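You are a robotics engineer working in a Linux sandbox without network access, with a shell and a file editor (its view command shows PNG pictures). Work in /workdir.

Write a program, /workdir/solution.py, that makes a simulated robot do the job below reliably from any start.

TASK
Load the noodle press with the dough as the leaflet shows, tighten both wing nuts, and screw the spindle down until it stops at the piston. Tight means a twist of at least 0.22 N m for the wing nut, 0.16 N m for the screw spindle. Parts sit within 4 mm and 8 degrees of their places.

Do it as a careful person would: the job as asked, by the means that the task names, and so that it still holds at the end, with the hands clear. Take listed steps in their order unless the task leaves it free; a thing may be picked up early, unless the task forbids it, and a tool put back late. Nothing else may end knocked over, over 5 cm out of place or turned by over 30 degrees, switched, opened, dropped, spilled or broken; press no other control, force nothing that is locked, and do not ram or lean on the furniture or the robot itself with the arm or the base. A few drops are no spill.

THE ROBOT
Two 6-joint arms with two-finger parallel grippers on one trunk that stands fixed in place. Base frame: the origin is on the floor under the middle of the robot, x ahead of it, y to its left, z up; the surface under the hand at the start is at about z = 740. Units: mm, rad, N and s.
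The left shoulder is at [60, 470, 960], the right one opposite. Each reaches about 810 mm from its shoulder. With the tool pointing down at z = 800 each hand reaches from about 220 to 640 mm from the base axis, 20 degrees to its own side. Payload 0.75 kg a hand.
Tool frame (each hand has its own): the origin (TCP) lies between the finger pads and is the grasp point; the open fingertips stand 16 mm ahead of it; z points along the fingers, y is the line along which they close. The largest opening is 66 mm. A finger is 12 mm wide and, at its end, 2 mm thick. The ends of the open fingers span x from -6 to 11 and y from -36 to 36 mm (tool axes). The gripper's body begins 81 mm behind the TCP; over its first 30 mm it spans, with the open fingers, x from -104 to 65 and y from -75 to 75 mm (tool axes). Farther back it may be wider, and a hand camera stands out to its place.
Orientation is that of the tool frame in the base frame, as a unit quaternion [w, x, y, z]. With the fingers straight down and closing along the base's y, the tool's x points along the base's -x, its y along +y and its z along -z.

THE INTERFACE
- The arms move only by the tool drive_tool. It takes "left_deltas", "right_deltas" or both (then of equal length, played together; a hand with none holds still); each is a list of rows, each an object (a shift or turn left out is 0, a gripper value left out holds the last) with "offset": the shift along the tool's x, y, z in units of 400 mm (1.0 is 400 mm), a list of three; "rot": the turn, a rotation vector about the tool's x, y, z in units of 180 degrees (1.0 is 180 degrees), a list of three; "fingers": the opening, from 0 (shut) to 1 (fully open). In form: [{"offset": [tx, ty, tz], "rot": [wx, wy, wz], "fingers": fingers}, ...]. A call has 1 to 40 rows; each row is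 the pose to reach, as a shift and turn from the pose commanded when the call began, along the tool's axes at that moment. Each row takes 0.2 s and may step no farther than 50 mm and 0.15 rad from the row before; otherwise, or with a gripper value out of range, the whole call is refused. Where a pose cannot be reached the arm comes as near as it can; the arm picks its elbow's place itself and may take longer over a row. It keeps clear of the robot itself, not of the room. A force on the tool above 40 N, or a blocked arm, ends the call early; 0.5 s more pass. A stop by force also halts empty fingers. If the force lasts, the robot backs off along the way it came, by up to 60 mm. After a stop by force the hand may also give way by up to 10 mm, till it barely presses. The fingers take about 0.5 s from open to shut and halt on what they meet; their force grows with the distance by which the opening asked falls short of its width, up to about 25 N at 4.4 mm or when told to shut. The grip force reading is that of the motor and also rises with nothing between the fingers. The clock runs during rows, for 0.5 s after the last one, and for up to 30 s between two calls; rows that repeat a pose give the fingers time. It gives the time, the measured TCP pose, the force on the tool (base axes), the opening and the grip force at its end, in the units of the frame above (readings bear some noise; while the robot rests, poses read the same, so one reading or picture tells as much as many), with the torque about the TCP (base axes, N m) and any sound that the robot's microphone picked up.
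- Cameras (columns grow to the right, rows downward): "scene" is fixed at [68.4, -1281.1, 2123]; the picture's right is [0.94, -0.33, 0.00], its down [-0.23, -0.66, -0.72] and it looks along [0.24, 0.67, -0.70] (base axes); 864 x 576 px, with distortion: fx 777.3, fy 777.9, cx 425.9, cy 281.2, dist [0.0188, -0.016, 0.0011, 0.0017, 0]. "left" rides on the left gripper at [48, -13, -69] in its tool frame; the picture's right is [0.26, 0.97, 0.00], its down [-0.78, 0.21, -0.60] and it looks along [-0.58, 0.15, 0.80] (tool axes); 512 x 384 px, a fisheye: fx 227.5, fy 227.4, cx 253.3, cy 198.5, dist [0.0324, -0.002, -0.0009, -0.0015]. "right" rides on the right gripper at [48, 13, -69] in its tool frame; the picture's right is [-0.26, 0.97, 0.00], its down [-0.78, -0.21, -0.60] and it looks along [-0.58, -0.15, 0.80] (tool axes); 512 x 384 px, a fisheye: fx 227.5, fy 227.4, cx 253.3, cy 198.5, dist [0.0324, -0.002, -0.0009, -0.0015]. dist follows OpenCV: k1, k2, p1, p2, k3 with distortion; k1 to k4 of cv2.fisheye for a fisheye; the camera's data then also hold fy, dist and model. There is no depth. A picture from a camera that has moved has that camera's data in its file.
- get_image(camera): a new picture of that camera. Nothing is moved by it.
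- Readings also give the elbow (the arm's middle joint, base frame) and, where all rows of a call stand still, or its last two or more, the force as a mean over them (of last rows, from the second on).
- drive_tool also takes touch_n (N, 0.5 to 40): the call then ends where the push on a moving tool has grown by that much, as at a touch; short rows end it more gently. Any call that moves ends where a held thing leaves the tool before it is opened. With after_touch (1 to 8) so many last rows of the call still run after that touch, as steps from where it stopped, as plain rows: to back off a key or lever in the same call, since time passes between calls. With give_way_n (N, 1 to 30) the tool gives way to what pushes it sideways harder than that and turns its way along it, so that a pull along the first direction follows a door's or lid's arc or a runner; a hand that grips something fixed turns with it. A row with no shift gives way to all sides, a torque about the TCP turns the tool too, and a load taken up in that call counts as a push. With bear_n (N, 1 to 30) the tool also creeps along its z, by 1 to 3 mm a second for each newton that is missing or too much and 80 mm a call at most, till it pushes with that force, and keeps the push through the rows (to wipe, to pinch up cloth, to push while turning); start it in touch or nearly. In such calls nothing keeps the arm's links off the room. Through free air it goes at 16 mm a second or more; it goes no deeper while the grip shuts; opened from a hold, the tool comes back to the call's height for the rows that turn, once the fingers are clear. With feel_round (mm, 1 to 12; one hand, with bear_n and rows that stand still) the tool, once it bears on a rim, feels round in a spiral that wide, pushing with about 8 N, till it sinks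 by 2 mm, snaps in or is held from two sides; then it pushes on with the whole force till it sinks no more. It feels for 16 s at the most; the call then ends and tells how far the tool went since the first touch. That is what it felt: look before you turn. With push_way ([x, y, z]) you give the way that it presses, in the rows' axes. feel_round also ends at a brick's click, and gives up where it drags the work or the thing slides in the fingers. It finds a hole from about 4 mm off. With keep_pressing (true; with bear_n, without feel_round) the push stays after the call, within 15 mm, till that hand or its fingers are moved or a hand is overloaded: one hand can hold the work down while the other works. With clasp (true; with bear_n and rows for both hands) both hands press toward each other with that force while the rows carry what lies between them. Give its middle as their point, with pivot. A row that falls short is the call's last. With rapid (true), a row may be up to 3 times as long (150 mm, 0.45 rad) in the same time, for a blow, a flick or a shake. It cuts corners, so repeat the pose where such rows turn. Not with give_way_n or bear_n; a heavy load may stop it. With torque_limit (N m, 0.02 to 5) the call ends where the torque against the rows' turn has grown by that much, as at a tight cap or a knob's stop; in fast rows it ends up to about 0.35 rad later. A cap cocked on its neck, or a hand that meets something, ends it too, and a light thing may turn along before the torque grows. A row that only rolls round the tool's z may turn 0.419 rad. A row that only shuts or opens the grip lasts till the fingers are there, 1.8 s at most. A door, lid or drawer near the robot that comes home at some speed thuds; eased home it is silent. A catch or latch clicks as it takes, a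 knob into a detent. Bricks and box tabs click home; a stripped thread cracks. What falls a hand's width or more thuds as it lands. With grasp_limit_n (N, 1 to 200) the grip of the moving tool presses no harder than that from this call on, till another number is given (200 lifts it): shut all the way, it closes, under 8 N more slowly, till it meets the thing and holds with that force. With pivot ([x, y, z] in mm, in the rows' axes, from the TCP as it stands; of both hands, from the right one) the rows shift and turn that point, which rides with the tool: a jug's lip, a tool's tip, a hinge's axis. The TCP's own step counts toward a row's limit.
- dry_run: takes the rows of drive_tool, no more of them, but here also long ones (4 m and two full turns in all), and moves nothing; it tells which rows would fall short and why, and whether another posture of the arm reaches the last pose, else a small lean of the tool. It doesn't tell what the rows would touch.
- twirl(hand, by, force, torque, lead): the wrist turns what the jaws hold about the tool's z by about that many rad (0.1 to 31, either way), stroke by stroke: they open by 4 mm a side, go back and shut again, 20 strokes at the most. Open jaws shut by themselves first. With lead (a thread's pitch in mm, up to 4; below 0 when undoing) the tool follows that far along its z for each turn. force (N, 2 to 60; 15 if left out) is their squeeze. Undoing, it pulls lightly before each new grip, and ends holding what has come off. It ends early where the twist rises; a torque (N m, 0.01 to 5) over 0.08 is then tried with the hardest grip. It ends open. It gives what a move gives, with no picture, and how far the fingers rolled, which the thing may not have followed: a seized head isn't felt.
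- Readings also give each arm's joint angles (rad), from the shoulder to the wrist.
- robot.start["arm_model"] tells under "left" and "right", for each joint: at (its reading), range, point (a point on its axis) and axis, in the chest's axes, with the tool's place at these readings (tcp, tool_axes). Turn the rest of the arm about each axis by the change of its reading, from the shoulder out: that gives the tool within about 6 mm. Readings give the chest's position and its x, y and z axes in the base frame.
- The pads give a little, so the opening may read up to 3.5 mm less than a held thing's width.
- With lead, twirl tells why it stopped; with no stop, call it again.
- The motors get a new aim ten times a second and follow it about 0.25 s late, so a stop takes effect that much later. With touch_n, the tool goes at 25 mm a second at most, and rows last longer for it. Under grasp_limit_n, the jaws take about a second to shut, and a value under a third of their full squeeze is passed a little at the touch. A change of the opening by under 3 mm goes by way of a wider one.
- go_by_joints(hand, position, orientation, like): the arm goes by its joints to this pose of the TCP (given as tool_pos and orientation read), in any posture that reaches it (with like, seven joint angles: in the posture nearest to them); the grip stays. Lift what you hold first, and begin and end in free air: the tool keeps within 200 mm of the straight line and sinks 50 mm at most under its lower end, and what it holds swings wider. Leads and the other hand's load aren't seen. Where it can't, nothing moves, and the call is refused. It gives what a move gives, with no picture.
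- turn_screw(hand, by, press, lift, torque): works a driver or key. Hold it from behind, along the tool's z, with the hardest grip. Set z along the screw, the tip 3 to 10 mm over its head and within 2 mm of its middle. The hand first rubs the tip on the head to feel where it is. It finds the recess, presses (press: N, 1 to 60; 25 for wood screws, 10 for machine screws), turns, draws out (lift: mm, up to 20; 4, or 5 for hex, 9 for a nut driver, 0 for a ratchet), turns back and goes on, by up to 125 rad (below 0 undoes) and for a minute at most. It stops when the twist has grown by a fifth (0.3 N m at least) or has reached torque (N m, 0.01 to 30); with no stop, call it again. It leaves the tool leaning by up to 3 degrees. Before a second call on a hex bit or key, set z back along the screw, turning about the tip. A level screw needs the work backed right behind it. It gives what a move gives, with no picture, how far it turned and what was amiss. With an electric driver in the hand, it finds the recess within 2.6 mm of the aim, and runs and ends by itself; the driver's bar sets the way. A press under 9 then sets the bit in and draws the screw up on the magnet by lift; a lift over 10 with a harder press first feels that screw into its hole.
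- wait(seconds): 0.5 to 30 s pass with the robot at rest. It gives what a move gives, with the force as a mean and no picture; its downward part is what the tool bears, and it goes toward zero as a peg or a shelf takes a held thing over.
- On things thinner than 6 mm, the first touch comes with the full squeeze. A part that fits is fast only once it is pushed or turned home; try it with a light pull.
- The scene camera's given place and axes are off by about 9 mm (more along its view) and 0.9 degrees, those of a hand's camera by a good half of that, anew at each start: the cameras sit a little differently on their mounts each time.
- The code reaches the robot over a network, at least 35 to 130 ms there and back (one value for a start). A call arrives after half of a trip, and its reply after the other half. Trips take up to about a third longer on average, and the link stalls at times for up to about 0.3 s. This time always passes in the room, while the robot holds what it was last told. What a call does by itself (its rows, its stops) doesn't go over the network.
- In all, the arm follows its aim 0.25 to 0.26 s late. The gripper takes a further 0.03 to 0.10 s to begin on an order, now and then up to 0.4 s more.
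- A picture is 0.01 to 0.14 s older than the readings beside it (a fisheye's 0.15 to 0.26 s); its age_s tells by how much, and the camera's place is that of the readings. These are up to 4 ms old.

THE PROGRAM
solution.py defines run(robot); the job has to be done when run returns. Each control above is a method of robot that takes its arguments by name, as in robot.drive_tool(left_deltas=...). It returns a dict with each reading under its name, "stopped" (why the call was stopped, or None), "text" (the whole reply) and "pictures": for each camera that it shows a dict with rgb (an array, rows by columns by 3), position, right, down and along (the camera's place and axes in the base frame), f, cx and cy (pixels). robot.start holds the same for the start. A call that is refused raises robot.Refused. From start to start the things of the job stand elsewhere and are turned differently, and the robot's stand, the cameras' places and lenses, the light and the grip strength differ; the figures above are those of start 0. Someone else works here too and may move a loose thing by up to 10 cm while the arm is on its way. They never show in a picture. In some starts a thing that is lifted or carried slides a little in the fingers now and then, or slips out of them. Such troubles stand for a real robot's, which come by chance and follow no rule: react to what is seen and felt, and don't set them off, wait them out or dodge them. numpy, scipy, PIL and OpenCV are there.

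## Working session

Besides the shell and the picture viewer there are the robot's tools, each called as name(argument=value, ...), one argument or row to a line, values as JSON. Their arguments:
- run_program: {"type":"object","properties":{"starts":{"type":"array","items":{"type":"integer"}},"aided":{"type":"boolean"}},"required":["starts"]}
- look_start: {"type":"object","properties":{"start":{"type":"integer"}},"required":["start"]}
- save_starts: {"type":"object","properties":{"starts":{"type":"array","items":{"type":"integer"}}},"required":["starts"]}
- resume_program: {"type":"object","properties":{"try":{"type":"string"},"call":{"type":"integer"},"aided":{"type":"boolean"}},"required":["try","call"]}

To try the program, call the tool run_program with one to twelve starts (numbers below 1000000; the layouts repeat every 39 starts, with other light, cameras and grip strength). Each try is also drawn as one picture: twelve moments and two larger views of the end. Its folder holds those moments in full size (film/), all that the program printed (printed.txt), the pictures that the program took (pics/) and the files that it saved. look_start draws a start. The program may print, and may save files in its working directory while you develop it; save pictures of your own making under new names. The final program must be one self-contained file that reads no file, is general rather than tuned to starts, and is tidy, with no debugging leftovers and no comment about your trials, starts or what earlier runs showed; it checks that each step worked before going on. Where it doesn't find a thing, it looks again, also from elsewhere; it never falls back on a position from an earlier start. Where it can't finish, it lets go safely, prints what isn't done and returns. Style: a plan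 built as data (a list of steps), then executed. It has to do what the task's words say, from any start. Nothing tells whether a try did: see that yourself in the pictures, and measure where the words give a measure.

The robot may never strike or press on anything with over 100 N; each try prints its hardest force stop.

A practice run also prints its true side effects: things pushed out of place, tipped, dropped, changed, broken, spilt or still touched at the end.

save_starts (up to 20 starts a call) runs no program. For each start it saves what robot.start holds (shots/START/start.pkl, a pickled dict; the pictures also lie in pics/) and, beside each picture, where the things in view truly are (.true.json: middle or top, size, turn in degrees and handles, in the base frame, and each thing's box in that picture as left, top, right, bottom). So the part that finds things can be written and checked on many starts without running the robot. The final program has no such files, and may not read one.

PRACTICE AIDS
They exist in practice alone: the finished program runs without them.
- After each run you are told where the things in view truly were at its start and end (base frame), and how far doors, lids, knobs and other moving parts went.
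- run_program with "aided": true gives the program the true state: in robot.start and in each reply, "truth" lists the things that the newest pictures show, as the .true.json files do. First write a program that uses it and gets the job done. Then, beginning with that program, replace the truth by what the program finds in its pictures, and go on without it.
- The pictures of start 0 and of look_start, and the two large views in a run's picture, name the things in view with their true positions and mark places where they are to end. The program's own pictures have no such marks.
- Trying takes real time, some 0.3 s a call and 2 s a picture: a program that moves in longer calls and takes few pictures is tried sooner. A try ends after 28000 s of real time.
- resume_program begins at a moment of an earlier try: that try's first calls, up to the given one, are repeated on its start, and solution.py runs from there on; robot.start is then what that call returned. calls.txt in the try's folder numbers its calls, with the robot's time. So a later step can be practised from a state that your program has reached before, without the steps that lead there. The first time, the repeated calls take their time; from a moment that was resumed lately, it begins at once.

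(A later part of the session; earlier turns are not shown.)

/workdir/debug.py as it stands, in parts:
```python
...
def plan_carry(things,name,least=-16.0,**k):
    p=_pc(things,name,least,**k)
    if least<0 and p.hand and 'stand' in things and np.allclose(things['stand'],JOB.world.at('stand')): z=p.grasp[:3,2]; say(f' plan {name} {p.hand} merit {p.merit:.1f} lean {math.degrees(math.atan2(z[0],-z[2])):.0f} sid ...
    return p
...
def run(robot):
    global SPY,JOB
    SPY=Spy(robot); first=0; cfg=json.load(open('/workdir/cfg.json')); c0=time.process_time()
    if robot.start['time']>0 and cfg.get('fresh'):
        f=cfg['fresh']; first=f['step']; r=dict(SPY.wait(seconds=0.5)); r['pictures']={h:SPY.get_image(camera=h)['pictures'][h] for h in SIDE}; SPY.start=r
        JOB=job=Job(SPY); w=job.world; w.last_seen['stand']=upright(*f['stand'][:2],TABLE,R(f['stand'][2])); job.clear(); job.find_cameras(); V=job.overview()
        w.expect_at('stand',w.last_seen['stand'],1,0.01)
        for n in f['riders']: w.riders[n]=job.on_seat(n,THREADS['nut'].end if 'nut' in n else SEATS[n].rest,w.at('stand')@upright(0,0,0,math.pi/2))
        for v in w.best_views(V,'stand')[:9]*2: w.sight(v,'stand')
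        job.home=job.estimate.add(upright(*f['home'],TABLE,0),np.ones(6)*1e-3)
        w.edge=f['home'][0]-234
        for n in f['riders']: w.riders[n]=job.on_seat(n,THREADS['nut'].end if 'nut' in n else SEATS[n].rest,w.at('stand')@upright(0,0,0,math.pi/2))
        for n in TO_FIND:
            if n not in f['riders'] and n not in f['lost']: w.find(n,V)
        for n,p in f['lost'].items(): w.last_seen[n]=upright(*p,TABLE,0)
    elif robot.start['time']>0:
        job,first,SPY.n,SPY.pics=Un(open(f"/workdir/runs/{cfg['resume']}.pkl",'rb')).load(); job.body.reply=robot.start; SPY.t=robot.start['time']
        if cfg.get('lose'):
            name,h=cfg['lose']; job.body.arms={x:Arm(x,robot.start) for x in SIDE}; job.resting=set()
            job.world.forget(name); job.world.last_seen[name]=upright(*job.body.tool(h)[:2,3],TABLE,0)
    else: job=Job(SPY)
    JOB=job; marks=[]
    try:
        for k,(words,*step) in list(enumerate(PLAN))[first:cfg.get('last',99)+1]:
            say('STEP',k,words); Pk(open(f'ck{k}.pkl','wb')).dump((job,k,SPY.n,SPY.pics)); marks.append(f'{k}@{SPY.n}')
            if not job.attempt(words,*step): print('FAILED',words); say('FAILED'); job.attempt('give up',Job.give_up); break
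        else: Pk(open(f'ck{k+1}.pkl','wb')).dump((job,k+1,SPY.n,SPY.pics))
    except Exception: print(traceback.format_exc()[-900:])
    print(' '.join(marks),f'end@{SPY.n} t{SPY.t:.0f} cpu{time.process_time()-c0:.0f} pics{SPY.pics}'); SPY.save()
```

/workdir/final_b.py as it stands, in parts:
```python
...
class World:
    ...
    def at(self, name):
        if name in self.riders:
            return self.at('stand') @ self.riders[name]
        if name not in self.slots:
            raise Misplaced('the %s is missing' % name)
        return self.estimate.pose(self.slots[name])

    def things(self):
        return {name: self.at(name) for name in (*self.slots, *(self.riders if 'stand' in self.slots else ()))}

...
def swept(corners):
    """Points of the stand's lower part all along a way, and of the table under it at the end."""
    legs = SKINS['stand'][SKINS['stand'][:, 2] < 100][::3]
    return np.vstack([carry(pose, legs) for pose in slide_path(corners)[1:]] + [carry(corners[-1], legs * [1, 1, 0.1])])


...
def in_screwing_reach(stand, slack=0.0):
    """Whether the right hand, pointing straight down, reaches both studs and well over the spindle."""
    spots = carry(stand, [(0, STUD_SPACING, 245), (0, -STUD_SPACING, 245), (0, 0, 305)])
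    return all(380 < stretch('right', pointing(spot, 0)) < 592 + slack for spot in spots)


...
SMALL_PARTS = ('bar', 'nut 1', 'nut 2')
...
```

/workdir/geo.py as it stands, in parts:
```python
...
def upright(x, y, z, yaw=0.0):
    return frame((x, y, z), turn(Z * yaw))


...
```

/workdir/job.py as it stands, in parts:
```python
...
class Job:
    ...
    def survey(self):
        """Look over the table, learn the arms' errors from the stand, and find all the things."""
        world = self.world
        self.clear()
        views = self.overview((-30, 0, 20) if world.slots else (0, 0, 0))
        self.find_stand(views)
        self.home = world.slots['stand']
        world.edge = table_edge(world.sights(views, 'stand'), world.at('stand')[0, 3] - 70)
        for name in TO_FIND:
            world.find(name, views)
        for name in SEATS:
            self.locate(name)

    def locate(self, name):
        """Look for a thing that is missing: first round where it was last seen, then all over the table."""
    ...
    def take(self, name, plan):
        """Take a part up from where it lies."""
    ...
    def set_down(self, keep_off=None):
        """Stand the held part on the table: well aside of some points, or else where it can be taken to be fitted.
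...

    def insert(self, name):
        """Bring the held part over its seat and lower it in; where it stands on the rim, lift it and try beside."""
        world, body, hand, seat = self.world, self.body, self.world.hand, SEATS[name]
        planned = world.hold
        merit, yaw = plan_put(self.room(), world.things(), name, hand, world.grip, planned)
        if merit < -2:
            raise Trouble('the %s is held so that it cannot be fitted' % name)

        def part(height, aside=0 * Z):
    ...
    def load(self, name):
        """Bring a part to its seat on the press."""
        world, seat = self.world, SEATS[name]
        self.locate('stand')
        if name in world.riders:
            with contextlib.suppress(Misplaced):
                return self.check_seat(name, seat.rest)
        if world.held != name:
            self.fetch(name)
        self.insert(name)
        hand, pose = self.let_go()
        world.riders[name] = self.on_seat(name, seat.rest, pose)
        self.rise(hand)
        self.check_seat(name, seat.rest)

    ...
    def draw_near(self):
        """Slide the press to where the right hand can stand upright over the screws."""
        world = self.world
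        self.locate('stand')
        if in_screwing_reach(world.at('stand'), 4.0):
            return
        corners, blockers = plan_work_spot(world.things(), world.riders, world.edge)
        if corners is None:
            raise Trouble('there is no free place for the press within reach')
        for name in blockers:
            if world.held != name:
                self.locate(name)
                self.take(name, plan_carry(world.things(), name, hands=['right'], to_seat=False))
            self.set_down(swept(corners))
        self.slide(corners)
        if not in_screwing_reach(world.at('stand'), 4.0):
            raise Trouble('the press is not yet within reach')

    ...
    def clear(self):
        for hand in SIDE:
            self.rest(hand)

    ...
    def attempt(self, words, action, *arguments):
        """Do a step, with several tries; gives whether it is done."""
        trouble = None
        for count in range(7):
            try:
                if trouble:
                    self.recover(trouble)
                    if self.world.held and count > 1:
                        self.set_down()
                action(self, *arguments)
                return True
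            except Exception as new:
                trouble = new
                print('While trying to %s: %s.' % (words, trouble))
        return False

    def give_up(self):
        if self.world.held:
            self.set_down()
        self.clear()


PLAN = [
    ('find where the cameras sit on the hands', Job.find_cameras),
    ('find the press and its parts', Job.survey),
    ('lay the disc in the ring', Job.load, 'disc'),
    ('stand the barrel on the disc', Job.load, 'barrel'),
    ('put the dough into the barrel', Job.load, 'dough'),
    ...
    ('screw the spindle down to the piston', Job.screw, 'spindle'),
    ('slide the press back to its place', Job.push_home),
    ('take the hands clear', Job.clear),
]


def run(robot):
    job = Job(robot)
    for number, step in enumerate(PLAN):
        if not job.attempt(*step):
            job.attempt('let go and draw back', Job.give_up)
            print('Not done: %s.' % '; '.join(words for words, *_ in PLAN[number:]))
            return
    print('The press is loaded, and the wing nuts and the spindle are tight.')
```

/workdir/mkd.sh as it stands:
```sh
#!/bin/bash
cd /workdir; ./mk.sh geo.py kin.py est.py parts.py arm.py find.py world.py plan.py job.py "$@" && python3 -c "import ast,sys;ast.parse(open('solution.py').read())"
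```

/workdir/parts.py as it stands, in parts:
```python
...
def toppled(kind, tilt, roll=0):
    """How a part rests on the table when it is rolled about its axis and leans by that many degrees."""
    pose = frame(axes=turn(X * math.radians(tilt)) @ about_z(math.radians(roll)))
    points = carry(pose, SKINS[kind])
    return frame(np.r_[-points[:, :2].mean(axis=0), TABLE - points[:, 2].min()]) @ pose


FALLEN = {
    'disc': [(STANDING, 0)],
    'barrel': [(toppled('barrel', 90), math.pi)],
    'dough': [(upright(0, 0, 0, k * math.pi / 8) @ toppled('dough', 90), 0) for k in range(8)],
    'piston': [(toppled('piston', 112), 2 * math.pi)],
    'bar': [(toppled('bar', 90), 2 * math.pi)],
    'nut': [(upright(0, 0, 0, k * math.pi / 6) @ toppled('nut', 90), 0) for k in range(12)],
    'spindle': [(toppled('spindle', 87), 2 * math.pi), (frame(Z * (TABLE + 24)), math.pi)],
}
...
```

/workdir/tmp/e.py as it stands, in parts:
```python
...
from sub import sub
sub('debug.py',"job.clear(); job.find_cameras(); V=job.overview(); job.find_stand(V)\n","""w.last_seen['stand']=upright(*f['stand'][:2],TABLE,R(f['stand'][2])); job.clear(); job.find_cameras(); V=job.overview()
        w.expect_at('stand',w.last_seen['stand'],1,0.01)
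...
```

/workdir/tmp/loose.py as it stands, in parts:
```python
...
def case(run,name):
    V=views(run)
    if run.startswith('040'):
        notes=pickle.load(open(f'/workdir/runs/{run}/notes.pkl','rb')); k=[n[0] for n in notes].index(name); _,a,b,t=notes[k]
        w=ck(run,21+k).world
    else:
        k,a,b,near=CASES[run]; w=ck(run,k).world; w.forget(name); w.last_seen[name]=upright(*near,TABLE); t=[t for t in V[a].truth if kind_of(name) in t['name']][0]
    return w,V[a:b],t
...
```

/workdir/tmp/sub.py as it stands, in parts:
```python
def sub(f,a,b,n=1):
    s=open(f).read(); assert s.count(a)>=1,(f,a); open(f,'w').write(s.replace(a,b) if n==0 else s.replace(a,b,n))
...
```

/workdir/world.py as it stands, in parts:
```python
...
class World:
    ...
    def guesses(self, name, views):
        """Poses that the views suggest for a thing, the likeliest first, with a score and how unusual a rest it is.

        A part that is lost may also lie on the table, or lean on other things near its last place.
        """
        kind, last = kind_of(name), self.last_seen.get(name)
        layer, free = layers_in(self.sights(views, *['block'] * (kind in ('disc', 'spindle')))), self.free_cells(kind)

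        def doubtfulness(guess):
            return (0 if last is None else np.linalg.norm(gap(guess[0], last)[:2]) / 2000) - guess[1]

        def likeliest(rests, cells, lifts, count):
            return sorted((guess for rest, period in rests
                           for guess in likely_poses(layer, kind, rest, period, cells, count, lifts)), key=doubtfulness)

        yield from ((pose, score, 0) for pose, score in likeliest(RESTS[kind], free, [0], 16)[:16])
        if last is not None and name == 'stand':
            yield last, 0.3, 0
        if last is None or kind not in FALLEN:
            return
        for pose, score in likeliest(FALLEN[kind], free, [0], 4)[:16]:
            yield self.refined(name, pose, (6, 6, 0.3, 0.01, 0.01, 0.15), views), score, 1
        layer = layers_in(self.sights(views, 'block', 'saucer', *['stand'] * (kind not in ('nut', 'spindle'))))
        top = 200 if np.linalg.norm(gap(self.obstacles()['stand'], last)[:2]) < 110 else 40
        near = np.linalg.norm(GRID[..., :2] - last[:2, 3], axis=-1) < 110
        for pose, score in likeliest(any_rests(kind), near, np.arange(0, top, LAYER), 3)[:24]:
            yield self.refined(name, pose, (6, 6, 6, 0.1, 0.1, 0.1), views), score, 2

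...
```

```bash
cd /workdir && cat runs/050_start228/printed.txt; echo ----; cat runs/052_start228/trace.txt | head -90; ls runs/052_start228; cat tmp/p.py | head -40; cat tmp/ck.py
```

```text
While trying to slide the press within reach for screwing: the press is not yet within reach.
While trying to set the first wing nut on its stud: the nut 1 is not to be made out in the fingers.
While trying to set the first wing nut on its stud: the nut 1 is not where it was.
While trying to set the first wing nut on its stud: the nut 1 lies where no hand can take hold of it.
While trying to set the first wing nut on its stud: the nut 1 lies where no hand can take hold of it.
While trying to set the first wing nut on its stud: the nut 1 lies where no hand can take hold of it.
While trying to set the first wing nut on its stud: the nut 1 lies where no hand can take hold of it.
While trying to set the first wing nut on its stud: the nut 1 lies where no hand can take hold of it.
Not done: set the first wing nut on its stud; tighten the first wing nut; set the second wing nut on its stud; tighten the second wing nut; set the spindle into the bar; screw the spindle down to the piston; slide the press back to its place; take the hands clear.
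----
#12 t480  mount [ 45.9  -9.2 -64.5] 0.72
#13 t480  mount [ 48.9   9.2 -75. ] 0.64
#38 t523   sight stand p18 0.66 [ 423.2 -114.8] 26.0 d [0.2 0.2] 
#38 t523   sight stand p18 0.67 [ 423.4 -114.8] 26.3 d [0.2 0.1] 
#38 t523   sight stand p18 0.74 [ 423.5 -114.7] 26.3 d [0.1 0.1] 
#38 t523   sight stand p18 0.69 [ 423.6 -114.7] 26.2 d [ 0.1 -0. ] 
#38 t523   sight stand p18 0.81 [ 423.6 -114.7] 26.2 d [0. 0.] 
#38 t523   sight stand p18 0.74 [ 423.9 -114.5] 26.3 d [0.3 0.2] 
#38 t523   sight stand p18 0.88 [ 423.9 -114.5] 26.3 d [-0.  0.] 
#38 t523   sight stand p18 0.86 [ 423.8 -114.4] 26.3 d [-0.1  0. ] 
#38 t523   sight stand p18 0.98 [ 423.8 -114.5] 26.3 d [ 0. -0.] 
#38 t523   sight stand p18 0.76 [ 423.9 -114.4] 26.3 d [0.1 0. ] 
#38 t523   sight stand p18 0.71 [ 424.  -114.4] 26.3 d [0. 0.] 
#38 t523   sight stand p18 0.72 [ 424.  -114.4] 26.3 d [0. 0.] 
#38 t523   sight stand p18 0.81 [ 424.  -114.4] 26.3 d [0. 0.] 
#38 t523   sight stand p18 0.81 [ 424.  -114.3] 26.3 d [0. 0.] 
#38 t523   sight stand p18 0.71 [ 424.1 -114.3] 26.3 d [0.1 0.1] 
#38 t523   sight stand p18 0.88 [ 424.1 -114.3] 26.3 d [ 0. -0.] 
#38 t523   sight stand p18 0.86 [ 424.1 -114.2] 26.3 d [-0.  0.] 
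#38 t523   sight stand p18 0.98 [ 424.1 -114.3] 26.3 d [ 0. -0.] 
#38 t523   sight spindle p18 0.64 [662.2 251.5] 26.9 d [-1.8 -0.5] TRUE [660.0, 249.0] z0.0 yaw27.0 tilt0
#38 t523   sight spindle p18 0.65 [662.  251.4] 27.1 d [-0.2 -0.2] TRUE [660.0, 249.0] z0.0 yaw27.0 tilt0
#38 t523   sight spindle p18 0.59 [662.1 251.4] 27.1 d [0.1 0. ] TRUE [660.0, 249.0] z0.0 yaw27.0 tilt0
#38 t523  find spindle True
#38 t523   sight block p18 0.77 [648.5 277.7] 117.5 d [0.5 1.7] TRUE [646.0, 276.0] z0.0 yaw-63.0 tilt0
#38 t523   sight block p18 0.91 [648.3 277.8] 117.5 d [-0.2  0.2] TRUE [646.0, 276.0] z0.0 yaw-63.0 tilt0
#38 t523   sight block p18 0.78 [648.3 277.9] 117.5 d [0.  0.1] TRUE [646.0, 276.0] z0.0 yaw-63.0 tilt0
#38 t523  find block True
#38 t523   sight saucer p18 0.96 [419.1 340.4] -0.0 d [3.1 4.4] 
#38 t523   sight saucer p18 0.97 [419.4 340.1] -0.0 d [ 0.3 -0.3] 
#38 t523   sight saucer p18 0.96 [419.3 340. ] -0.0 d [-0.1 -0.1] 
#38 t523  find saucer True
#38 t523   sight leaflet p18 0.66 [ 785.8 -332.3] 0.7 d [ 9.8 -0.3] 
#38 t523   sight leaflet p18 0.75 [ 783.6 -333.9] 0.6 d [-2.2 -1.6] 
#38 t523   sight leaflet p18 0.83 [ 784.2 -332.3] 0.5 d [0.6 1.6] 
#38 t523  find leaflet True
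#38 t523   sight nut 2 p18 0.66 [ 417.3 -302.3] 71.2 d [ 5.3 -6.3] TRUE [416.0, -305.0] z0.0 yaw-116.0 tilt0
#38 t523   sight nut 2 p18 0.64 [ 417.5 -302.8] 69.9 d [ 0.2 -0.5] TRUE [416.0, -305.0] z0.0 yaw-116.0 tilt0
#38 t523   sight nut 2 p18 0.66 [ 417.7 -302.9] 69.5 d [ 0.3 -0.1] TRUE [416.0, -305.0] z0.0 yaw-116.0 tilt0
#38 t523  find nut 2 True
#38 t523 STEP 8 set the first wing nut on its stud
#44 t552   sight nut 1 p21 0.57 [ 315.3 -200. ] -127.7 d [0.2 0.1] TRUE [326.0, -202.0] z-8.0 yaw-32.0 tilt58
#44 t552   sight nut 1 p21 0.69 [ 315.1 -200. ] -127.8 d [-0.3  0. ] TRUE [326.0, -202.0] z-8.0 yaw-32.0 tilt58
#44 t552   sight nut 1 p21 0.44 [ 315.  -199.9] -127.7 d [-0.1  0.1] TRUE [326.0, -202.0] z-8.0 yaw-32.0 tilt58
#44 t552  find nut 1 True
#44 t552  plan nut 1 right merit -9.8 lean 29 side -16 yaw 0
#44 t552  plan nut 1 right merit -9.8 lean 29 side -16 yaw 0
#47 t582   sight nut 1 p22 0.38 [ 315.  -199.9] 52.3 d [0. 0.] TRUE [326.0, -202.0] z-8.0 yaw-32.0 tilt58
#47 t582   sight nut 1 p22 0.40 [ 319.5 -193.5] 25.7 d [4.6 6.4] TRUE [326.0, -202.0] z-8.0 yaw-32.0 tilt58
#48 t586   alight hop30 [ 0.3  0.   6.8  0.4  0.8 -0.2] F [-6.6, -4.6, 15.2]
#49 t586   sight nut 1 p23 0.32 [ 319.5 -193.5] 25.7 d [0. 0.] TRUE [326.0, -202.0] z-8.0 yaw-32.0 tilt58
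#49 t586   sight nut 1 p23 0.41 [ 322.1 -192. ] 16.5 d [2.6 1.5] TRUE [326.0, -202.0] z-8.0 yaw-32.0 tilt58
#50 t588   alight hop10 [-0.1  0.3  5.6  0.3  0.1  0.1] F [-4.5, -6.6, 13.4]
#51 t590   grip [(17.8, 31.1)] F [[-2.3, -3.1, 6.7]]
#53 t591   held nut 1 p24 0.33 0.38 0.47 NONE tilt 69.5 TRUE [325.0, -202.0] z25.0 yaw-32.0 tilt57
#53 t591 RECOVER the nut 1 is not to be made out in the fingers
#56 t597   held nut 1 p25 0.28 0.29 0.44 MOVED d [ 2.3 -0.1  0.3  5.7  0.  13.1]  tilt 1.4 TRUE [388.0, -58.0] z233.0 yaw-55.0 tilt12
#56 t597   sight stand p25 0.73 [ 425.4 -114.1] 26.5 d [ 1.4 -0.3] 
#57 t600   alight hop10 [0.3 0.4 0.2 0.1 0.1 0. ] F [5.1, 8.5, 1.0]
#58 t600   held nut 1 p26 0.46 0.48 0.55  d [ 0.   0.1 -0.1  0.   0.   0.1]  tilt 0.3 TRUE [394.0, -60.0] z217.0 yaw-55.0 tilt11
#58 t600   sight stand p26 0.75 [ 425.8 -114.4] 26.6 d [ 0.4 -0.3] 
#59 t603   alight hop15 [ 0.3 -0.2  1.7  0.  -0.1 -0.2] F [7.0, 12.2, 0.5]
#60 t603   held nut 1 p27 0.42 0.45 0.5  d [ 0.1  0.  -0.2 -0.  -0.   0.1]  tilt 0.1 TRUE [394.0, -61.0] z203.0 yaw-55.0 tilt11
#64 t608   sight stand p28 0.74 [ 425.9 -114.5] 26.5 d [ 0.1 -0.1] 
#64 t608   rider nut 1 p28 0.67 0.7 0.7  d [ 0.3  0.2 -0.1 -0.1  0.1 -5.8] [  0.3  58.2 201.9] tilt 0.3 TRUE [397.0, -63.0] z202.0 yaw-54.0 tilt0
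calls.txt
ck8.pkl
ck9.pkl
film
film.png
log.pkl
pics
printed.txt
solution.py
trace.txt
import sys; sys.path.insert(0,'/workdir')
from off import *
from plan import *
def layout(s):
    T=truths(f'x_start{s}'); T={k.replace('nut','nut '):v for k,v in T.items()}
    if 'leaflet' in T: T['leaflet']=T['leaflet']@upright(0,0,0,math.pi/2)
    if 'block' not in T:
        c=(T['disc'][:3,3]+T['spindle'][:3,3])/2; d=T['disc'][:3,3]-c; T['block']=upright(c[0],c[1],740,math.atan2(d[1],d[0]))
    return T
def desc(p):
    if p.hand is None: return 'NONE'
    z=p.grasp[:3,2]; return f"{p.hand[0]}{p.merit:.0f}/{math.degrees(math.atan2(z[0],-z[2])):.0f}"+(f"s{math.degrees(z[1]):.0f}" if abs(z[1])>.01 else '')+'H'*(p.grip.along>0)
def load(T,n):
    p=plan_carry(T,n); o=desc(p)
    if p.hand:
        take=off_table(T[n]@p.turn@p.grasp,p.grip.floor); park=pointing((330,SIDE[p.hand]*380,1050),0); g=p.grip
        put=seat_pose(T,n,SEATS[n].entry+25,p.yaw)@p.grasp
        try:
            r1=plan_route(Room(T),p.hand,park,lifted(take,RISE),g.opening)
            r2=plan_route(Room(T,n),p.hand,lifted(take,RISE),put,g.width,carry(inverse(p.grasp),SKINS[kind_of(n)]))
            o+=f'({len(r2)},{max(q[2,3] for q in r2)-put[2,3]:.0f})'
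        except Trouble as e: o+='(NOROUTE)'
    T[n]=seat_pose(T,n,SEATS[n].rest,p.yaw or 0); return o
if __name__=='__main__':
  for s in map(int,sys.argv[1:]):
    T=layout(s); t=time.time(); o=[str(s)]; R_=['disc','barrel','dough','piston']; home=T['stand']
    if plan_carry(T,'disc').merit<0:
        c=plan_way_aside(T,(),home[0,3]-234,'disc',True); o.append('S'+str(c and (gap(c[1],c[0])*[1,1,1,57,57,57]).round()[[0,1,5]]))
        if c: T['stand']=c[1]
    for n in R_: o.append(load(T,n))
    t1=time.time(); rest=['bar','nut 1','nut 2','spindle']; edge=home[0,3]-234; c,bl=plan_work_spot(T,R_,edge); t2=time.time()
    if c:
        for n in bl:
            p=plan_carry(T,n,hands=['right'],to_seat=False); pl=next(free_places(T,n,'right',inverse(pinch(3,10,0)),0,edge,400,swept(c)))[0]; o.append(f"[{n} {desc(p)} {None if pl is None else pl[:2,3].round()}]"); T[n]=pl
        o.append(f"| {len(c)} {c[-1][0,3]-home[0,3]:.0f},{c[-1][1,3]-home[1,3]:.0f},{yaw_of(c[-1])*57.3:.0f} |"); T=with_stand_at(T,R_,c[-1])
        for n in rest: o.append(load(T,n))
        T['nut 1'][2,3]-=7;T['nut 2'][2,3]-=7;T['spindle'][2,3]-=11
        o.append('' if plan_holds(T,R_+rest,[c[-1],home]) else 'NOHOME')
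    else: o.append('NO SPOT')
    print(' '.join(o),f't {t1-t:.0f} {t2-t1:.0f} {time.time()-t2:.0f}',flush=True)
"""load a dev checkpoint offline"""
import sys,pickle; sys.path.insert(0,'/workdir')
import job as J
from job import *
import geo,kin,est,parts,arm,find,world,plan
np.set_printoptions(precision=1, suppress=True, linewidth=220)
DEG=np.array([1,1,1,57.3,57.3,57.3])
class Un(pickle.Unpickler):
    def persistent_load(s,n): return None if n=='SPY' else getattr(J,n)
def ck(run,k):
    j=Un(open(f'/workdir/runs/{run}/ck{k}.pkl','rb')).load()[0]
    for a,v in (('fallen',set()),('last_seen',{})):
        if not hasattr(j.world,a): setattr(j.world,a,v)
    return j
def log(run):
    L=pickle.load(open(f'/workdir/runs/{run}/log.pkl','rb'))
    for n,kw,r in L:
        for p in (r.get('pictures') or {}).values():
            if p['rgb'].ndim<3: p['rgb']=cv2.imdecode(p['rgb'],1)
    return L
def views(run):
    out=[]; last=None
    for n,kw,r in log(run):
        if 'left_tool_pos' in r: last=r
        if n=='get_image':
            h=kw['camera']; v=View(h,Picture(r['pictures'][h]),read_joints(last,h),read_pose(last,h),last[h+'_grip_width']); v.truth=r.get('truth'); out.append(v)
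    return out
```

```bash
cd /workdir && mkdir -p bak3 && cp geo.py kin.py est.py parts.py arm.py find.py world.py plan.py job.py debug.py drop.py bak3/ && cat tmp/sub.py && python3 - <<'E'
import sys; sys.path.insert(0,'tmp')
from sub import sub
sub('parts.py',"""    'nut': [(upright(0, 0, 0, k * math.pi / 6) @ toppled('nut', 90), 0) for k in range(12)],
""","""    'nut': [(upright(0, 0, 0, k * math.pi / 6) @ toppled('nut', tilt, roll), 0)
            for tilt, roll in ((90, 0), (58, 90)) for k in range(12)],
""")
sub('world.py',"likeliest(FALLEN[kind], free, [0], 4)[:16]","likeliest(FALLEN[kind], free, [0], 4)[:32]")
sub('job.py','''    def give_up(self):
        if self.world.held:
            self.set_down()
        self.clear()
''','''    def empty_hands(self):
        if self.world.held:
            self.set_down()
''')
sub('job.py','''    ('slide the press back to its place', Job.push_home),
    ('take the hands clear', Job.clear),
]
''',''']
ENDING = [
    ('put down what is held', Job.empty_hands),
    ('slide the press back to its place', Job.push_home),
    ('take the hands clear', Job.clear),
]
''')
sub('job.py','''    job = Job(robot)
    for number, step in enumerate(PLAN):
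        if not job.attempt(*step):
            job.attempt('let go and draw back', Job.give_up)
            print('Not done: %s.' % '; '.join(words for words, *_ in PLAN[number:]))
            return
    print('The press is loaded, and the wing nuts and the spindle are tight.')''','''    """Work through the plan as far as it goes, and through the ending in any case."""
    job = Job(robot)
    undone = list(itertools.dropwhile(lambda step: job.attempt(*step), PLAN))
    undone += [step for step in ENDING if not job.attempt(*step)]
    if undone:
        print('Not done: %s.' % '; '.join(words for words, *_ in undone))
    else:
        print('The press is loaded, and the wing nuts and the spindle are tight.')''')
sub('job.py','''        world = self.world
        self.locate('stand')
        for slack in (4, 6, 15):''','''        world = self.world
        if self.home is None:
            return
        self.locate('stand')
        for slack in (4, 6, 15):''')
sub('debug.py',"list(enumerate(PLAN))[first","list(enumerate(PLAN+ENDING[1:]))[first")
sub('debug.py',"job.attempt('give up',Job.give_up); break","[job.attempt(*e) for e in ENDING]; break")
E
./mkd.sh debug.py && cat cfg.json && cat est.py geo.py | head -420
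```

```text
def sub(f,a,b,n=1):
    s=open(f).read(); assert s.count(a)>=1,(f,a); open(f,'w').write(s.replace(a,b) if n==0 else s.replace(a,b,n))
def cut(f,a,b,new):
    """replace from the start of a up to the start of b"""
    s=open(f).read(); i=s.index(a); j=s.index(b,i+1) if b else len(s); open(f,'w').write(s[:i]+new+s[j:])
{"last":8,"fresh":{"step":8,"home":[520,20],"stand":[423,-115,26],"riders":["disc","barrel","dough","piston","bar"],"lost":{"nut 1":[332,-219]}}}
from geo import *
from kin import *


# ---------------------------------------------------------------- what is where

OFFSET_DOUBT = np.radians([1.5, 0.8, 0.8, 4.0, 1.5, 4.0])
MOUNT_DOUBT = np.array([0.6, 0.6, 1.0, 0.004, 0.004, 0.004])
VIEW_DOUBT = np.array([0.45, 0.45, 0.45, 0.003, 0.003, 0.003])


class View:
    """A hand camera's picture with the arm's readings at that moment."""

    def __init__(self, hand, picture, joints, reading, width):
        self.hand, self.picture, self.joints, self.reading, self.width = hand, picture, joints, reading, width


class Estimate:
    """Least squares over all sightings for each arm's joint offsets and camera mount, and for the poses of things."""

    def __init__(self, mounts):
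        self.anchors, self.sightings = [], []
        self.state, self.prior, self.covariance = np.zeros(0), np.zeros(0), np.zeros((0, 0))
        self.offset_slot = {hand: self.add(None, OFFSET_DOUBT) for hand in SIDE}
        self.mount_slot = {hand: self.add(mounts[hand], MOUNT_DOUBT) for hand in SIDE}

    def add(self, anchor, doubt, spare=None):
        """Take in six more unknowns and give their slot, which is the spare one if no sighting rests on that."""
        if spare is None or any(slot == spare for _, slot, _, _ in self.sightings):
            spare = len(self.anchors)
            self.anchors.append(None)
            self.state, self.prior = np.pad(self.state, (0, 6)), np.pad(self.prior, (0, 6))
            self.covariance = np.pad(self.covariance, (0, 6))
        own = slice(6 * spare, 6 * spare + 6)
        self.anchors[spare] = anchor
        self.prior[own], self.covariance[own, own] = 1 / np.square(doubt), np.diag(np.square(doubt))
        return spare

    def pose(self, slot):
        return nudge(self.anchors[slot], self.state.reshape(-1, 6)[slot])

    def offsets(self, hand):
        return self.state.reshape(-1, 6)[self.offset_slot[hand]]

    def mount(self, hand):
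        return self.pose(self.mount_slot[hand])

    def set_mount(self, hand, pose):
        self.anchors[self.mount_slot[hand]] = pose

    def tool(self, hand, joints, reading):
        """The true pose of a tool at these readings."""
        return chain(hand, joints + self.offsets(hand))[0] @ inverse(chain(hand, joints)[0]) @ reading

    def camera(self, view):
        return self.tool(view.hand, view.joints, view.reading) @ self.mount(view.hand)

    def linear(self, view, slot):
        """A thing's pose as a view should show it, its slopes to the unknowns, their places, and the view's noise."""
        tool = self.tool(view.hand, view.joints, view.reading)
        camera, pose = tool @ self.mount(view.hand), self.pose(slot)
        _, points, axes = chain(view.hand, view.joints + self.offsets(view.hand))

        def shifts(ways):
            return np.hstack([ways, np.zeros((3, 3))])

        def spins(ways, about):
            return np.hstack([np.cross(ways, pose[:3, 3] - about), ways])

        own = tool[:3, :3].T
        back = block_diag(camera[:3, :3].T, camera[:3, :3].T)
        slope = back @ np.vstack([-spins(axes, points), -shifts(own), -spins(own, camera[:3, 3]), np.eye(6)]).T
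        noise = back @ np.vstack([shifts(own), spins(own, tool[:3, 3])]).T * VIEW_DOUBT
        slots = np.array([self.offset_slot[view.hand], self.mount_slot[view.hand], slot])
        return inverse(camera) @ pose, slope, (6 * slots[:, None] + np.arange(6)).ravel(), noise @ noise.T

    def expect(self, view, slot):
        """A thing's pose as a view should show it, and the spread of that (as for fit)."""
        pose, slope, index, noise = self.linear(view, slot)
        return pose, np.linalg.cholesky(slope @ self.covariance[np.ix_(index, index)] @ slope.T + noise)

    def note(self, view, slot, seen, information):
        self.sightings.append((View(view.hand, None, view.joints, view.reading, view.width), slot, seen, information))
        self.solve()

    def solve(self):
        for _ in range(2):
            normal, pull = np.diag(self.prior), -self.prior * self.state
            for view, slot, seen, information in self.sightings:
                pose, slope, index, noise = self.linear(view, slot)
                miss = gap(seen, pose)
                weight = information @ np.linalg.inv(np.eye(6) + noise @ information)
                if view is not self.sightings[-1][0]:
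                    weight = weight / max(1.0, math.sqrt(abs(miss @ weight @ miss) / 12))
                normal[np.ix_(index, index)] += slope.T @ weight @ slope
                pull[index] += slope.T @ weight @ miss
            self.covariance = np.linalg.inv(normal)
            self.state = self.state + self.covariance @ pull
"""Load a noodle press and screw it shut, with two soft arms and the cameras on their hands.

Things are found by fitting models of their shapes to the edges in the pictures. All sightings go into one estimate,
which also learns how far the arms' readings are off. PLAN, at the end, lists the steps of the job; each step checks
its own result and is tried again if that is amiss. Units are mm, rad, N and N m; poses are 4 x 4 matrices.
"""
import contextlib
import functools
import itertools
import math
from collections import namedtuple

import cv2
import numpy as np
from scipy.linalg import block_diag
from scipy.ndimage import map_coordinates
from scipy.spatial import ConvexHull, cKDTree
from scipy.spatial.transform import Rotation

X, Y, Z = np.eye(3)
TABLE = 740.0


# ---------------------------------------------------------------- poses

def unit(v):
    v = np.asarray(v, float)
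    return v / (np.linalg.norm(v, axis=-1, keepdims=True) + 1e-12)


def turn(vector):
    return Rotation.from_rotvec(vector).as_matrix()


def turn_of(matrix):
    return Rotation.from_matrix(matrix[:3, :3]).as_rotvec()


def frame(place=(0, 0, 0), axes=None):
    pose = np.eye(4)
    pose[:3, 3] = place
    if axes is not None:
        pose[:3, :3] = axes
    return pose


def upright(x, y, z, yaw=0.0):
    return frame((x, y, z), turn(Z * yaw))


def inverse(pose):
    return frame(-pose[:3, :3].T @ pose[:3, 3], pose[:3, :3].T)


def carry(pose, points):
    return np.asarray(points, float) @ pose[:3, :3].T + pose[:3, 3]


def nudge(pose, step):
    """The pose shifted by step[:3] and turned about its origin by step[3:], in the outer axes."""
    return frame(pose[:3, 3] + step[:3], turn(step[3:]) @ pose[:3, :3])


def gap(pose, other):
    """The step that nudges other to pose."""
    return np.r_[pose[:3, 3] - other[:3, 3], turn_of(pose[:3, :3] @ other[:3, :3].T)]


def yaw_of(pose):
    return math.atan2(pose[1, 0], pose[0, 0])


def tilt_of(pose):
    return math.acos(np.clip(pose[2, 2], -1.0, 1.0))


def wrap(angle, period=2 * math.pi):
    return (angle + period / 2) % period - period / 2


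def across(axis):
    u = unit(np.cross(axis, X if abs(axis[0]) < 0.9 else Y))
    return u, np.cross(axis, u)


# ---------------------------------------------------------------- solids

class Tube:
    """A round rod from a to b, with a bore if one is given."""

    def __init__(self, stuff, a, b, radius, bore=0.0, rims=(0, 1), count=None):
        self.stuff, self.a, self.b = stuff, np.array(a, float), np.array(b, float)
        self.radius, self.bore, self.rims = radius, bore, rims
        self.length = np.linalg.norm(self.b - self.a)
        self.axis = (self.b - self.a) / self.length
        self.round, self.long = count or (int(np.clip(2.5 * radius, 16, 60)), int(np.clip(self.length / 3.5, 2, 20)))

    def hit(self, eye, rays):
        start = eye - self.a
        height, climb = start @ self.axis, rays @ self.axis
        climb = np.where(np.abs(climb) < 1e-9, 1e-9, climb)
        ends = -height / climb, (self.length - height) / climb
        flat = start - height * self.axis
        a, b = np.maximum(1 - climb ** 2, 1e-12), rays @ flat

        def span(radius):
            square = b * b - a * (flat @ flat - radius * radius)
            root = np.sqrt(np.maximum(square, 0))
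            return np.where(square > 0, (-b - root) / a, np.inf), np.where(square > 0, (-b + root) / a, -np.inf)

        near, far = span(self.radius)
        near, far = np.maximum(near, np.minimum(*ends)), np.minimum(far, np.maximum(*ends))
        if self.bore:
            enter, leave = span(self.bore)
            near = np.where((near > enter) & (near < leave), leave, near)
        return np.where((near < far) & (near > 0), near, np.inf)

    def outline(self, eye):
        u, v = across(self.axis)
        angles = np.arange(self.round)[:, None] * 2 * math.pi / self.round
        out, along = np.cos(angles) * u + np.sin(angles) * v, np.cos(angles) * v - np.sin(angles) * u
        points, ways = [], []
        for rim in self.rims:
            for radius in (self.radius, self.bore):
                if radius:
                    points.append((self.a, self.b)[rim] + radius * out)
                    ways.append(along)
        flat = eye - self.a
        flat = flat - (flat @ self.axis) * self.axis
        cosine = min(self.radius / (np.linalg.norm(flat) + 1e-9), 1.0)
        steps = (np.arange(self.long)[:, None] + 0.5) / self.long * self.length * self.axis
        for sign in (-1, 1):
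            side = cosine * unit(flat) + sign * math.sqrt(1 - cosine ** 2) * np.cross(self.axis, unit(flat))
            points.append(self.a + steps + self.radius * side)
            ways.append(np.tile(self.axis, (self.long, 1)))
        return np.vstack(points), np.vstack(ways)


class Ball:
    def __init__(self, stuff, centre, radius, count=24):
        self.stuff, self.centre, self.radius, self.count = stuff, np.array(centre, float), radius, count

    def hit(self, eye, rays):
        start = eye - self.centre
        b = rays @ start
        square = b * b - start @ start + self.radius ** 2
        near = -b - np.sqrt(np.maximum(square, 0))
        return np.where((square > 0) & (near > 0), near, np.inf)

    def outline(self, eye):
        distance = np.linalg.norm(eye - self.centre)
        axis, sine = (eye - self.centre) / distance, min(self.radius / distance, 1.0)
        u = unit(np.cross(axis, [0.3, 0.9, 0.01]))
        v = np.cross(axis, u)
        angles = np.arange(self.count)[:, None] * 2 * math.pi / max(self.count, 1)
        out = np.cos(angles) * u + np.sin(angles) * v
        return self.centre + self.radius * (sine * axis + math.sqrt(1 - sine ** 2) * out), np.cross(axis, out)


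class Hull:
    """The convex hull of some corners; lines are the (corner, corner, samples) that show as edges."""

    def __init__(self, stuff, corners, lines=()):
        self.stuff, self.corners = stuff, np.array(corners, float)
        self.faces = np.unique(np.round(ConvexHull(self.corners).equations, 6), axis=0)
        points, ways = [np.zeros((0, 3))], [np.zeros((0, 3))]
        for i, j, count in lines:
            a, b = self.corners[i], self.corners[j]
            points.append(a + (np.arange(count)[:, None] + 0.5) / count * (b - a))
            ways.append(np.tile(unit(b - a), (count, 1)))
        self.points, self.ways = np.vstack(points), np.vstack(ways)

    def hit(self, eye, rays):
        height, climb = self.faces[:, :3] @ eye + self.faces[:, 3], rays @ self.faces[:, :3].T
        reach = -height / np.where(np.abs(climb) < 1e-9, 1e-9, climb)
        near = np.where(climb < 0, reach, -np.inf).max(axis=1)
        far = np.where(climb >= 0, reach, np.inf).min(axis=1)
        return np.where((near < far) & (near > 0), near, np.inf)

    def outline(self, eye):
        return self.points, self.ways


class Placed:
    """A solid at a pose."""

    def __init__(self, solid, pose):
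        self.stuff, self.solid, self.pose, self.back = solid.stuff, solid, pose, inverse(pose)

    def hit(self, eye, rays):
        return self.solid.hit(carry(self.back, eye), rays @ self.pose[:3, :3])

    def outline(self, eye):
        points, ways = self.solid.outline(carry(self.back, eye))
        return carry(self.pose, points), ways @ self.back[:3, :3]


def box(stuff, low, high, counts=(0, 0, 0)):
    corners = [[(low, high)[k >> axis & 1][axis] for axis in range(3)] for k in range(8)]
    lines = [(k, k | 1 << axis, counts[axis]) for axis in range(3) for k in range(8)
             if counts[axis] and not k >> axis & 1]
    return Hull(stuff, corners, lines)


def cast(scene, eye, rays):
    """Depth and stuff of what each ray meets first; scene is a list of (solids, pose)."""
    depth, stuff = np.full(len(rays), np.inf), np.zeros(len(rays), int)
    for solids, pose in scene:
        own_eye, own_rays = carry(inverse(pose), eye), rays @ pose[:3, :3]
        for solid in solids:
            reach = solid.hit(own_eye, own_rays)
            stuff = np.where(reach < depth, solid.stuff, stuff)
            depth = np.minimum(depth, reach)
    return depth, stuff


STUFFS = NOTHING, IRON, POST, STEEL, BRASS, DOUGH, SHADED_DOUGH, WOOD, FINGER, SHINE = range(10)


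# ---------------------------------------------------------------- pictures

class Picture:
    """A camera's picture with its lens; all geometry here is in the camera's own frame."""

    def __init__(self, shot):
        self.rgb = np.asarray(shot['rgb'])
        self.focus, self.middle = np.array([shot['f'], shot.get('fy', shot['f'])]), np.array([shot['cx'], shot['cy']])
        self.lens, self.fisheye = np.array(shot.get('dist', np.zeros(5)), float), shot.get('model') == 'fisheye'
        axes = Rotation.from_matrix(np.column_stack([shot['right'], shot['down'], shot['along']])).as_matrix()
        self.told = frame(shot['position'], axes)
        self.colour = cv2.GaussianBlur(self.rgb.astype(np.float32), (0, 0), 0.6)
        self.glare = cv2.dilate((self.colour @ GREY > 243).astype(np.float32), np.ones((7, 7)))
        self.height, self.width = self.rgb.shape[:2]

    def pixels(self, points):
        points = np.atleast_2d(points)
        k = self.lens
        if self.fisheye:
            side = np.hypot(points[:, 0], points[:, 1]) + 1e-9
            angle = np.arctan2(side, points[:, 2])
            s = np.minimum(angle, 1.6) ** 2
            flat = points[:, :2] * (angle * (1 + s * (k[0] + s * (k[1] + s * (k[2] + s * k[3])))) / side)[:, None]
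        else:
            x, y = (points[:, :2] / np.maximum(points[:, 2:], 1e-6)).T
            s = np.minimum(x * x + y * y, 2.0)
            grow = 1 + s * (k[0] + s * (k[1] + s * k[4]))
            flat = np.column_stack([x * grow + 2 * k[2] * x * y + k[3] * (s + 2 * x * x),
                                    y * grow + 2 * k[3] * x * y + k[2] * (s + 2 * y * y)])
        return flat * self.focus + self.middle

    def rays(self, pixels):
        pixels = np.atleast_2d(pixels).astype(float)
        flat = (pixels - self.middle) / self.focus
        if not self.fisheye:
            for _ in range(4):
                flat = flat + (pixels - self.pixels(np.column_stack([flat, np.ones(len(flat))]))) / self.focus
            return unit(np.column_stack([flat, np.ones(len(flat))]))
        bent = np.linalg.norm(flat, axis=1) + 1e-9
        angle, k = bent, self.lens
        for _ in range(4):
            s = angle ** 2
            angle = bent / (1 + s * (k[0] + s * (k[1] + s * (k[2] + s * k[3]))))
        return np.column_stack([flat * (np.sin(angle) / bent)[:, None], np.cos(angle)])

    def inside(self, pixels, margin=3):
        good = np.all((pixels > margin) & (pixels < [self.width - 1 - margin, self.height - 1 - margin]), axis=-1)
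        if self.fisheye:
            good &= np.linalg.norm(pixels - self.middle, axis=-1) < 250 - margin
        return good

    def sample(self, pixels):
        flat = pixels.reshape(-1, 2).T[::-1]
        planes = [map_coordinates(self.colour[:, :, c], flat, order=1, mode='nearest') for c in range(3)]
        return np.stack(planes, axis=-1).reshape(pixels.shape[:-1] + (3,))


def outline_of(solids, eye):
    parts = [solid.outline(eye) for solid in solids]
    return np.vstack([p[0] for p in parts]), np.vstack([p[1] for p in parts])


class Edges:
    """The visible edge points of a model at a pose, with what lies on either side of each."""

    def __init__(self, picture, solids, pose, others=()):
        points, ways = outline_of(solids, inverse(pose)[:3, 3])
        seen = carry(pose, points)
        pixels = picture.pixels(seen)
        along = picture.pixels(seen + 0.05 * ways @ pose[:3, :3].T) - pixels
        index = np.flatnonzero(picture.inside(pixels) & (seen[:, 2] > 0))
        points, seen, pixels, along = points[index], seen[index], pixels[index], unit(along[index])
        normals = np.column_stack([-along[:, 1], along[:, 0]])
        scene, distance = [(solids, pose)] + list(others), np.linalg.norm(seen, axis=1)
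        probes = np.vstack([pixels + s * normals for s in (-1.5, -0.15, 0.15, 1.5)])
        depth, stuff = (a.reshape(4, -1) for a in cast(scene, np.zeros(3), picture.rays(probes)))
        near = np.minimum(depth, distance + 400)
        visible = np.maximum(near[1], near[2]) > distance - 0.6
        kink = np.abs(near[0] + near[3] - 2 * distance) > 0.7 * 1.5 * distance / picture.focus[0]
        keep = visible & ((kink & ~np.isin(stuff[0], (DOUGH, SHADED_DOUGH))) | (stuff[0] != stuff[3]))
        self.index, self.points, self.pixels, self.normals = index[keep], points[keep], pixels[keep], normals[keep]
        self.behind, self.ahead = stuff[0, keep], stuff[3, keep]
        self.gleam = 1.0 * (self.ahead == BRASS) - (self.behind == BRASS)


GREY = np.array([0.3, 0.5, 0.2])
YELLOW = np.array([0.6, 0.4, -1.0])
RED = np.array([1.2, -0.8, -0.4])


def contrast_rule(behind, ahead):
    """The colour change expected across an edge from one stuff to another; zero where it may be any."""
    if behind == ahead:
        return np.zeros(3)
    for stuff, colour in ((FINGER, -GREY), (BRASS, YELLOW), (WOOD, RED), (DOUGH, GREY), (SHINE, GREY), (IRON, -GREY)):
        if stuff in (behind, ahead):
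            if stuff == IRON and POST in (behind, ahead):
                break
            return colour if stuff == ahead else -colour
    return np.zeros(3)
```

```bash
cd /workdir && python3 - <<'E'
import sys; sys.path.insert(0,'tmp')
from sub import sub
sub('job.py','''        world = self.world
        self.locate('stand')
        if in_screwing_reach(world.at('stand'), 4.0):
            return
''','''        world = self.world
        self.empty_hands()
        for name in ('stand', *SMALL_PARTS, 'spindle'):
            self.locate(name)
        if in_screwing_reach(world.at('stand'), 4.0):
            return
''')
sub('job.py','''            if world.held != name:
                self.locate(name)
                self.take(name, plan_carry(world.things(), name, hands=['right'], to_seat=False))
            self.set_down(swept(corners))
''','''            self.take(name, plan_carry(world.things(), name, hands=['right'], to_seat=False))
            self.set_down(swept(corners))
''')
sub('job.py','''        if self.home is None:
            return
        self.locate('stand')
''','''        if self.home is None:
            return
        self.empty_hands()
        self.locate('stand')
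''')
sub('job.py','''    ('put down what is held', Job.empty_hands),
''','')
sub('job.py','''    def empty_hands(self):
        if self.world.held:
            self.set_down()
''','')
sub('job.py','''    def insert(self, name):''','''    def empty_hands(self):
        if self.world.held:
            self.set_down()

    def insert(self, name):''')
sub('job.py','''                    if self.world.held and count > 1:
                        self.set_down()
''','''                    if count > 1:
                        self.empty_hands()
''')
sub('debug.py',"PLAN+ENDING[1:]","PLAN+ENDING")
E
tail -50 job.py; ./mkd.sh debug.py; grep -l "set_down\|spot" runs/04*/trace.txt | head -3; grep -h " spot " runs/0[34]*/trace.txt | grep -v "\[\]$" | sort | uniq -c | head -20
```

```text
    def attempt(self, words, action, *arguments):
        """Do a step, with several tries; gives whether it is done."""
        trouble = None
        for count in range(7):
            try:
                if trouble:
                    self.recover(trouble)
                    if count > 1:
                        self.empty_hands()
                action(self, *arguments)
                return True
            except Exception as new:
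                trouble = new
                print('While trying to %s: %s.' % (words, trouble))
        return False



PLAN = [
    ('find where the cameras sit on the hands', Job.find_cameras),
    ('find the press and its parts', Job.survey),
    ('lay the disc in the ring', Job.load, 'disc'),
    ('stand the barrel on the disc', Job.load, 'barrel'),
    ('put the dough into the barrel', Job.load, 'dough'),
    ('set the piston on the dough', Job.load, 'piston'),
    ('slide the press within reach for screwing', Job.draw_near),
    ('lay the bridge bar on the posts', Job.load, 'bar'),
    ('set the first wing nut on its stud', Job.load, 'nut 1'),
    ('tighten the first wing nut', Job.screw, 'nut 1'),
    ('set the second wing nut on its stud', Job.load, 'nut 2'),
    ('tighten the second wing nut', Job.screw, 'nut 2'),
    ('set the spindle into the bar', Job.load, 'spindle'),
    ('screw the spindle down to the piston', Job.screw, 'spindle'),
]
ENDING = [
    ('slide the press back to its place', Job.push_home),
    ('take the hands clear', Job.clear),
]


def run(robot):
    """Work through the plan as far as it goes, and through the ending in any case."""
    job = Job(robot)
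    undone = list(itertools.dropwhile(lambda step: job.attempt(*step), PLAN))
    undone += [step for step in ENDING if not job.attempt(*step)]
    if undone:
        print('Not done: %s.' % '; '.join(words for words, *_ in undone))
    else:
        print('The press is loaded, and the wing nuts and the spindle are tight.')
runs/041_start13/trace.txt
runs/041_start41/trace.txt
runs/041_start49/trace.txt
      1 #102 t199  spot [(array([526.6,  72.8]), 0), (array([386.6,  72.8]), 0), (array([386.6, -87.2]), 0)] ['bar']
      1 #103 t177  spot [(array([474. , 120.4]), 0), (array([374. , -79.6]), 0)] ['nut 2']
      1 #104 t199  spot [(array([570.7,  20.4]), 0), (array([ 430.7, -139.6]), 0)] ['nut 2']
      1 #105 t202  spot [(array([514.6, -32.6]), 0), (array([ 414.6, -112.6]), 0)] ['nut 2']
      1 #107 t188  spot [(array([462.8,  67.8]), 0), (array([362.8, -72.2]), 0)] ['nut 1']
      1 #107 t197  spot [(array([513.1,  65.3]), -1), (array([393.1,  65.3]), -1), (array([393.1, -94.7]), -1)] ['nut 2']
      1 #107 t209  spot [(array([522.9,  72.4]), 0), (array([382.9, -87.6]), 0)] ['bar']
      1 #108 t205  spot [(array([513.3,  65.2]), -1), (array([393.3, -94.8]), -1)] ['nut 1']
      1 #109 t202  spot [(array([520.5, 113.9]), -1), (array([ 420.5, -106.1]), 14)] ['bar']
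      1 #110 t211  spot [(array([518.8,  20.2]), 0), (array([ 438.8, -119.8]), 14)] ['bar']
      1 #111 t205  spot [(array([470. ,  66.7]), -1), (array([470. , -53.3]), -1), (array([330. , -53.3]), -1)] ['nut 2']
      1 #112 t214  spot [(array([473.6,  22.4]), 0), (array([353.6, -77.6]), 0)] ['bar']
      1 #112 t215  spot [(array([571.4,  20.8]), 0), (array([ 431.4, -139.2]), 0)] ['nut 2', 'bar']
      1 #115 t215  spot [(array([523.9,  72.8]), 1), (array([383.9, -87.2]), 1)] ['bar']
      1 #127 t231  spot [(array([473.7, 118.9]), 0), (array([373.7, -81.1]), 0)] ['nut 2']
      1 #134 t258  spot [(array([571.9,  21.4]), 0), (array([ 411.9, -118.6]), 0)] ['nut 2']
```

resume_program(
  try="050_start228",
  call=222,
  aided=true,
)

```text
start 228: the program ran to its end; ended at 669 s after 73 calls; force stops 0; side effects: none; picture: runs/053_start228/film.png
truly, at the start (base frame, mm): noodle disc middle [632.0, 303.0, 782.0], turned 117.0 degrees; press barrel middle [472.0, 229.0, 775.0], turned 8.0 degrees; rice dough roll middle [399.0, 104.0, 762.0], turned -114.0 degrees; piston middle [363.0, -62.0, 762.0], turned 122.0 degrees; bridge bar middle [600.0, -175.0, 750.0], turned -49.0 degrees; wing nut middle [332.0, -219.0, 752.0], turned 23.0 degrees; wing nut middle [416.0, -305.0, 752.0], turned -116.0 degrees; screw spindle middle [660.0, 249.0, 786.0], turned 27.0 degrees; press stand middle [544.0, 20.0, 844.0], turned -90.0 degrees; steel saucer middle [420.0, 340.0, 745.0], turned 90.0 degrees
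truly, at the end (base frame, mm): press barrel middle [423.0, -115.0, 862.0], turned 9.0 degrees; piston middle [422.0, -114.0, 894.0], turned -177.0 degrees; bridge bar middle [421.0, -116.0, 931.0], turned 116.0 degrees; wing nut middle [397.0, -63.0, 954.0], turned 117.0 degrees; wing nut middle [416.0, -305.0, 752.0], turned -116.0 degrees; screw spindle middle [660.0, 249.0, 786.0], turned 27.0 degrees; press stand middle [444.0, -105.0, 844.0], turned -64.0 degrees; steel saucer middle [420.0, 340.0, 745.0], turned 90.0 degrees; parts block middle [646.0, 276.0, 760.0], turned -63.0 degrees
While trying to set the first wing nut on its stud: the nut 1 is not where it was.
  #47
8@38 end@73 t669 cpu87 pics32
```

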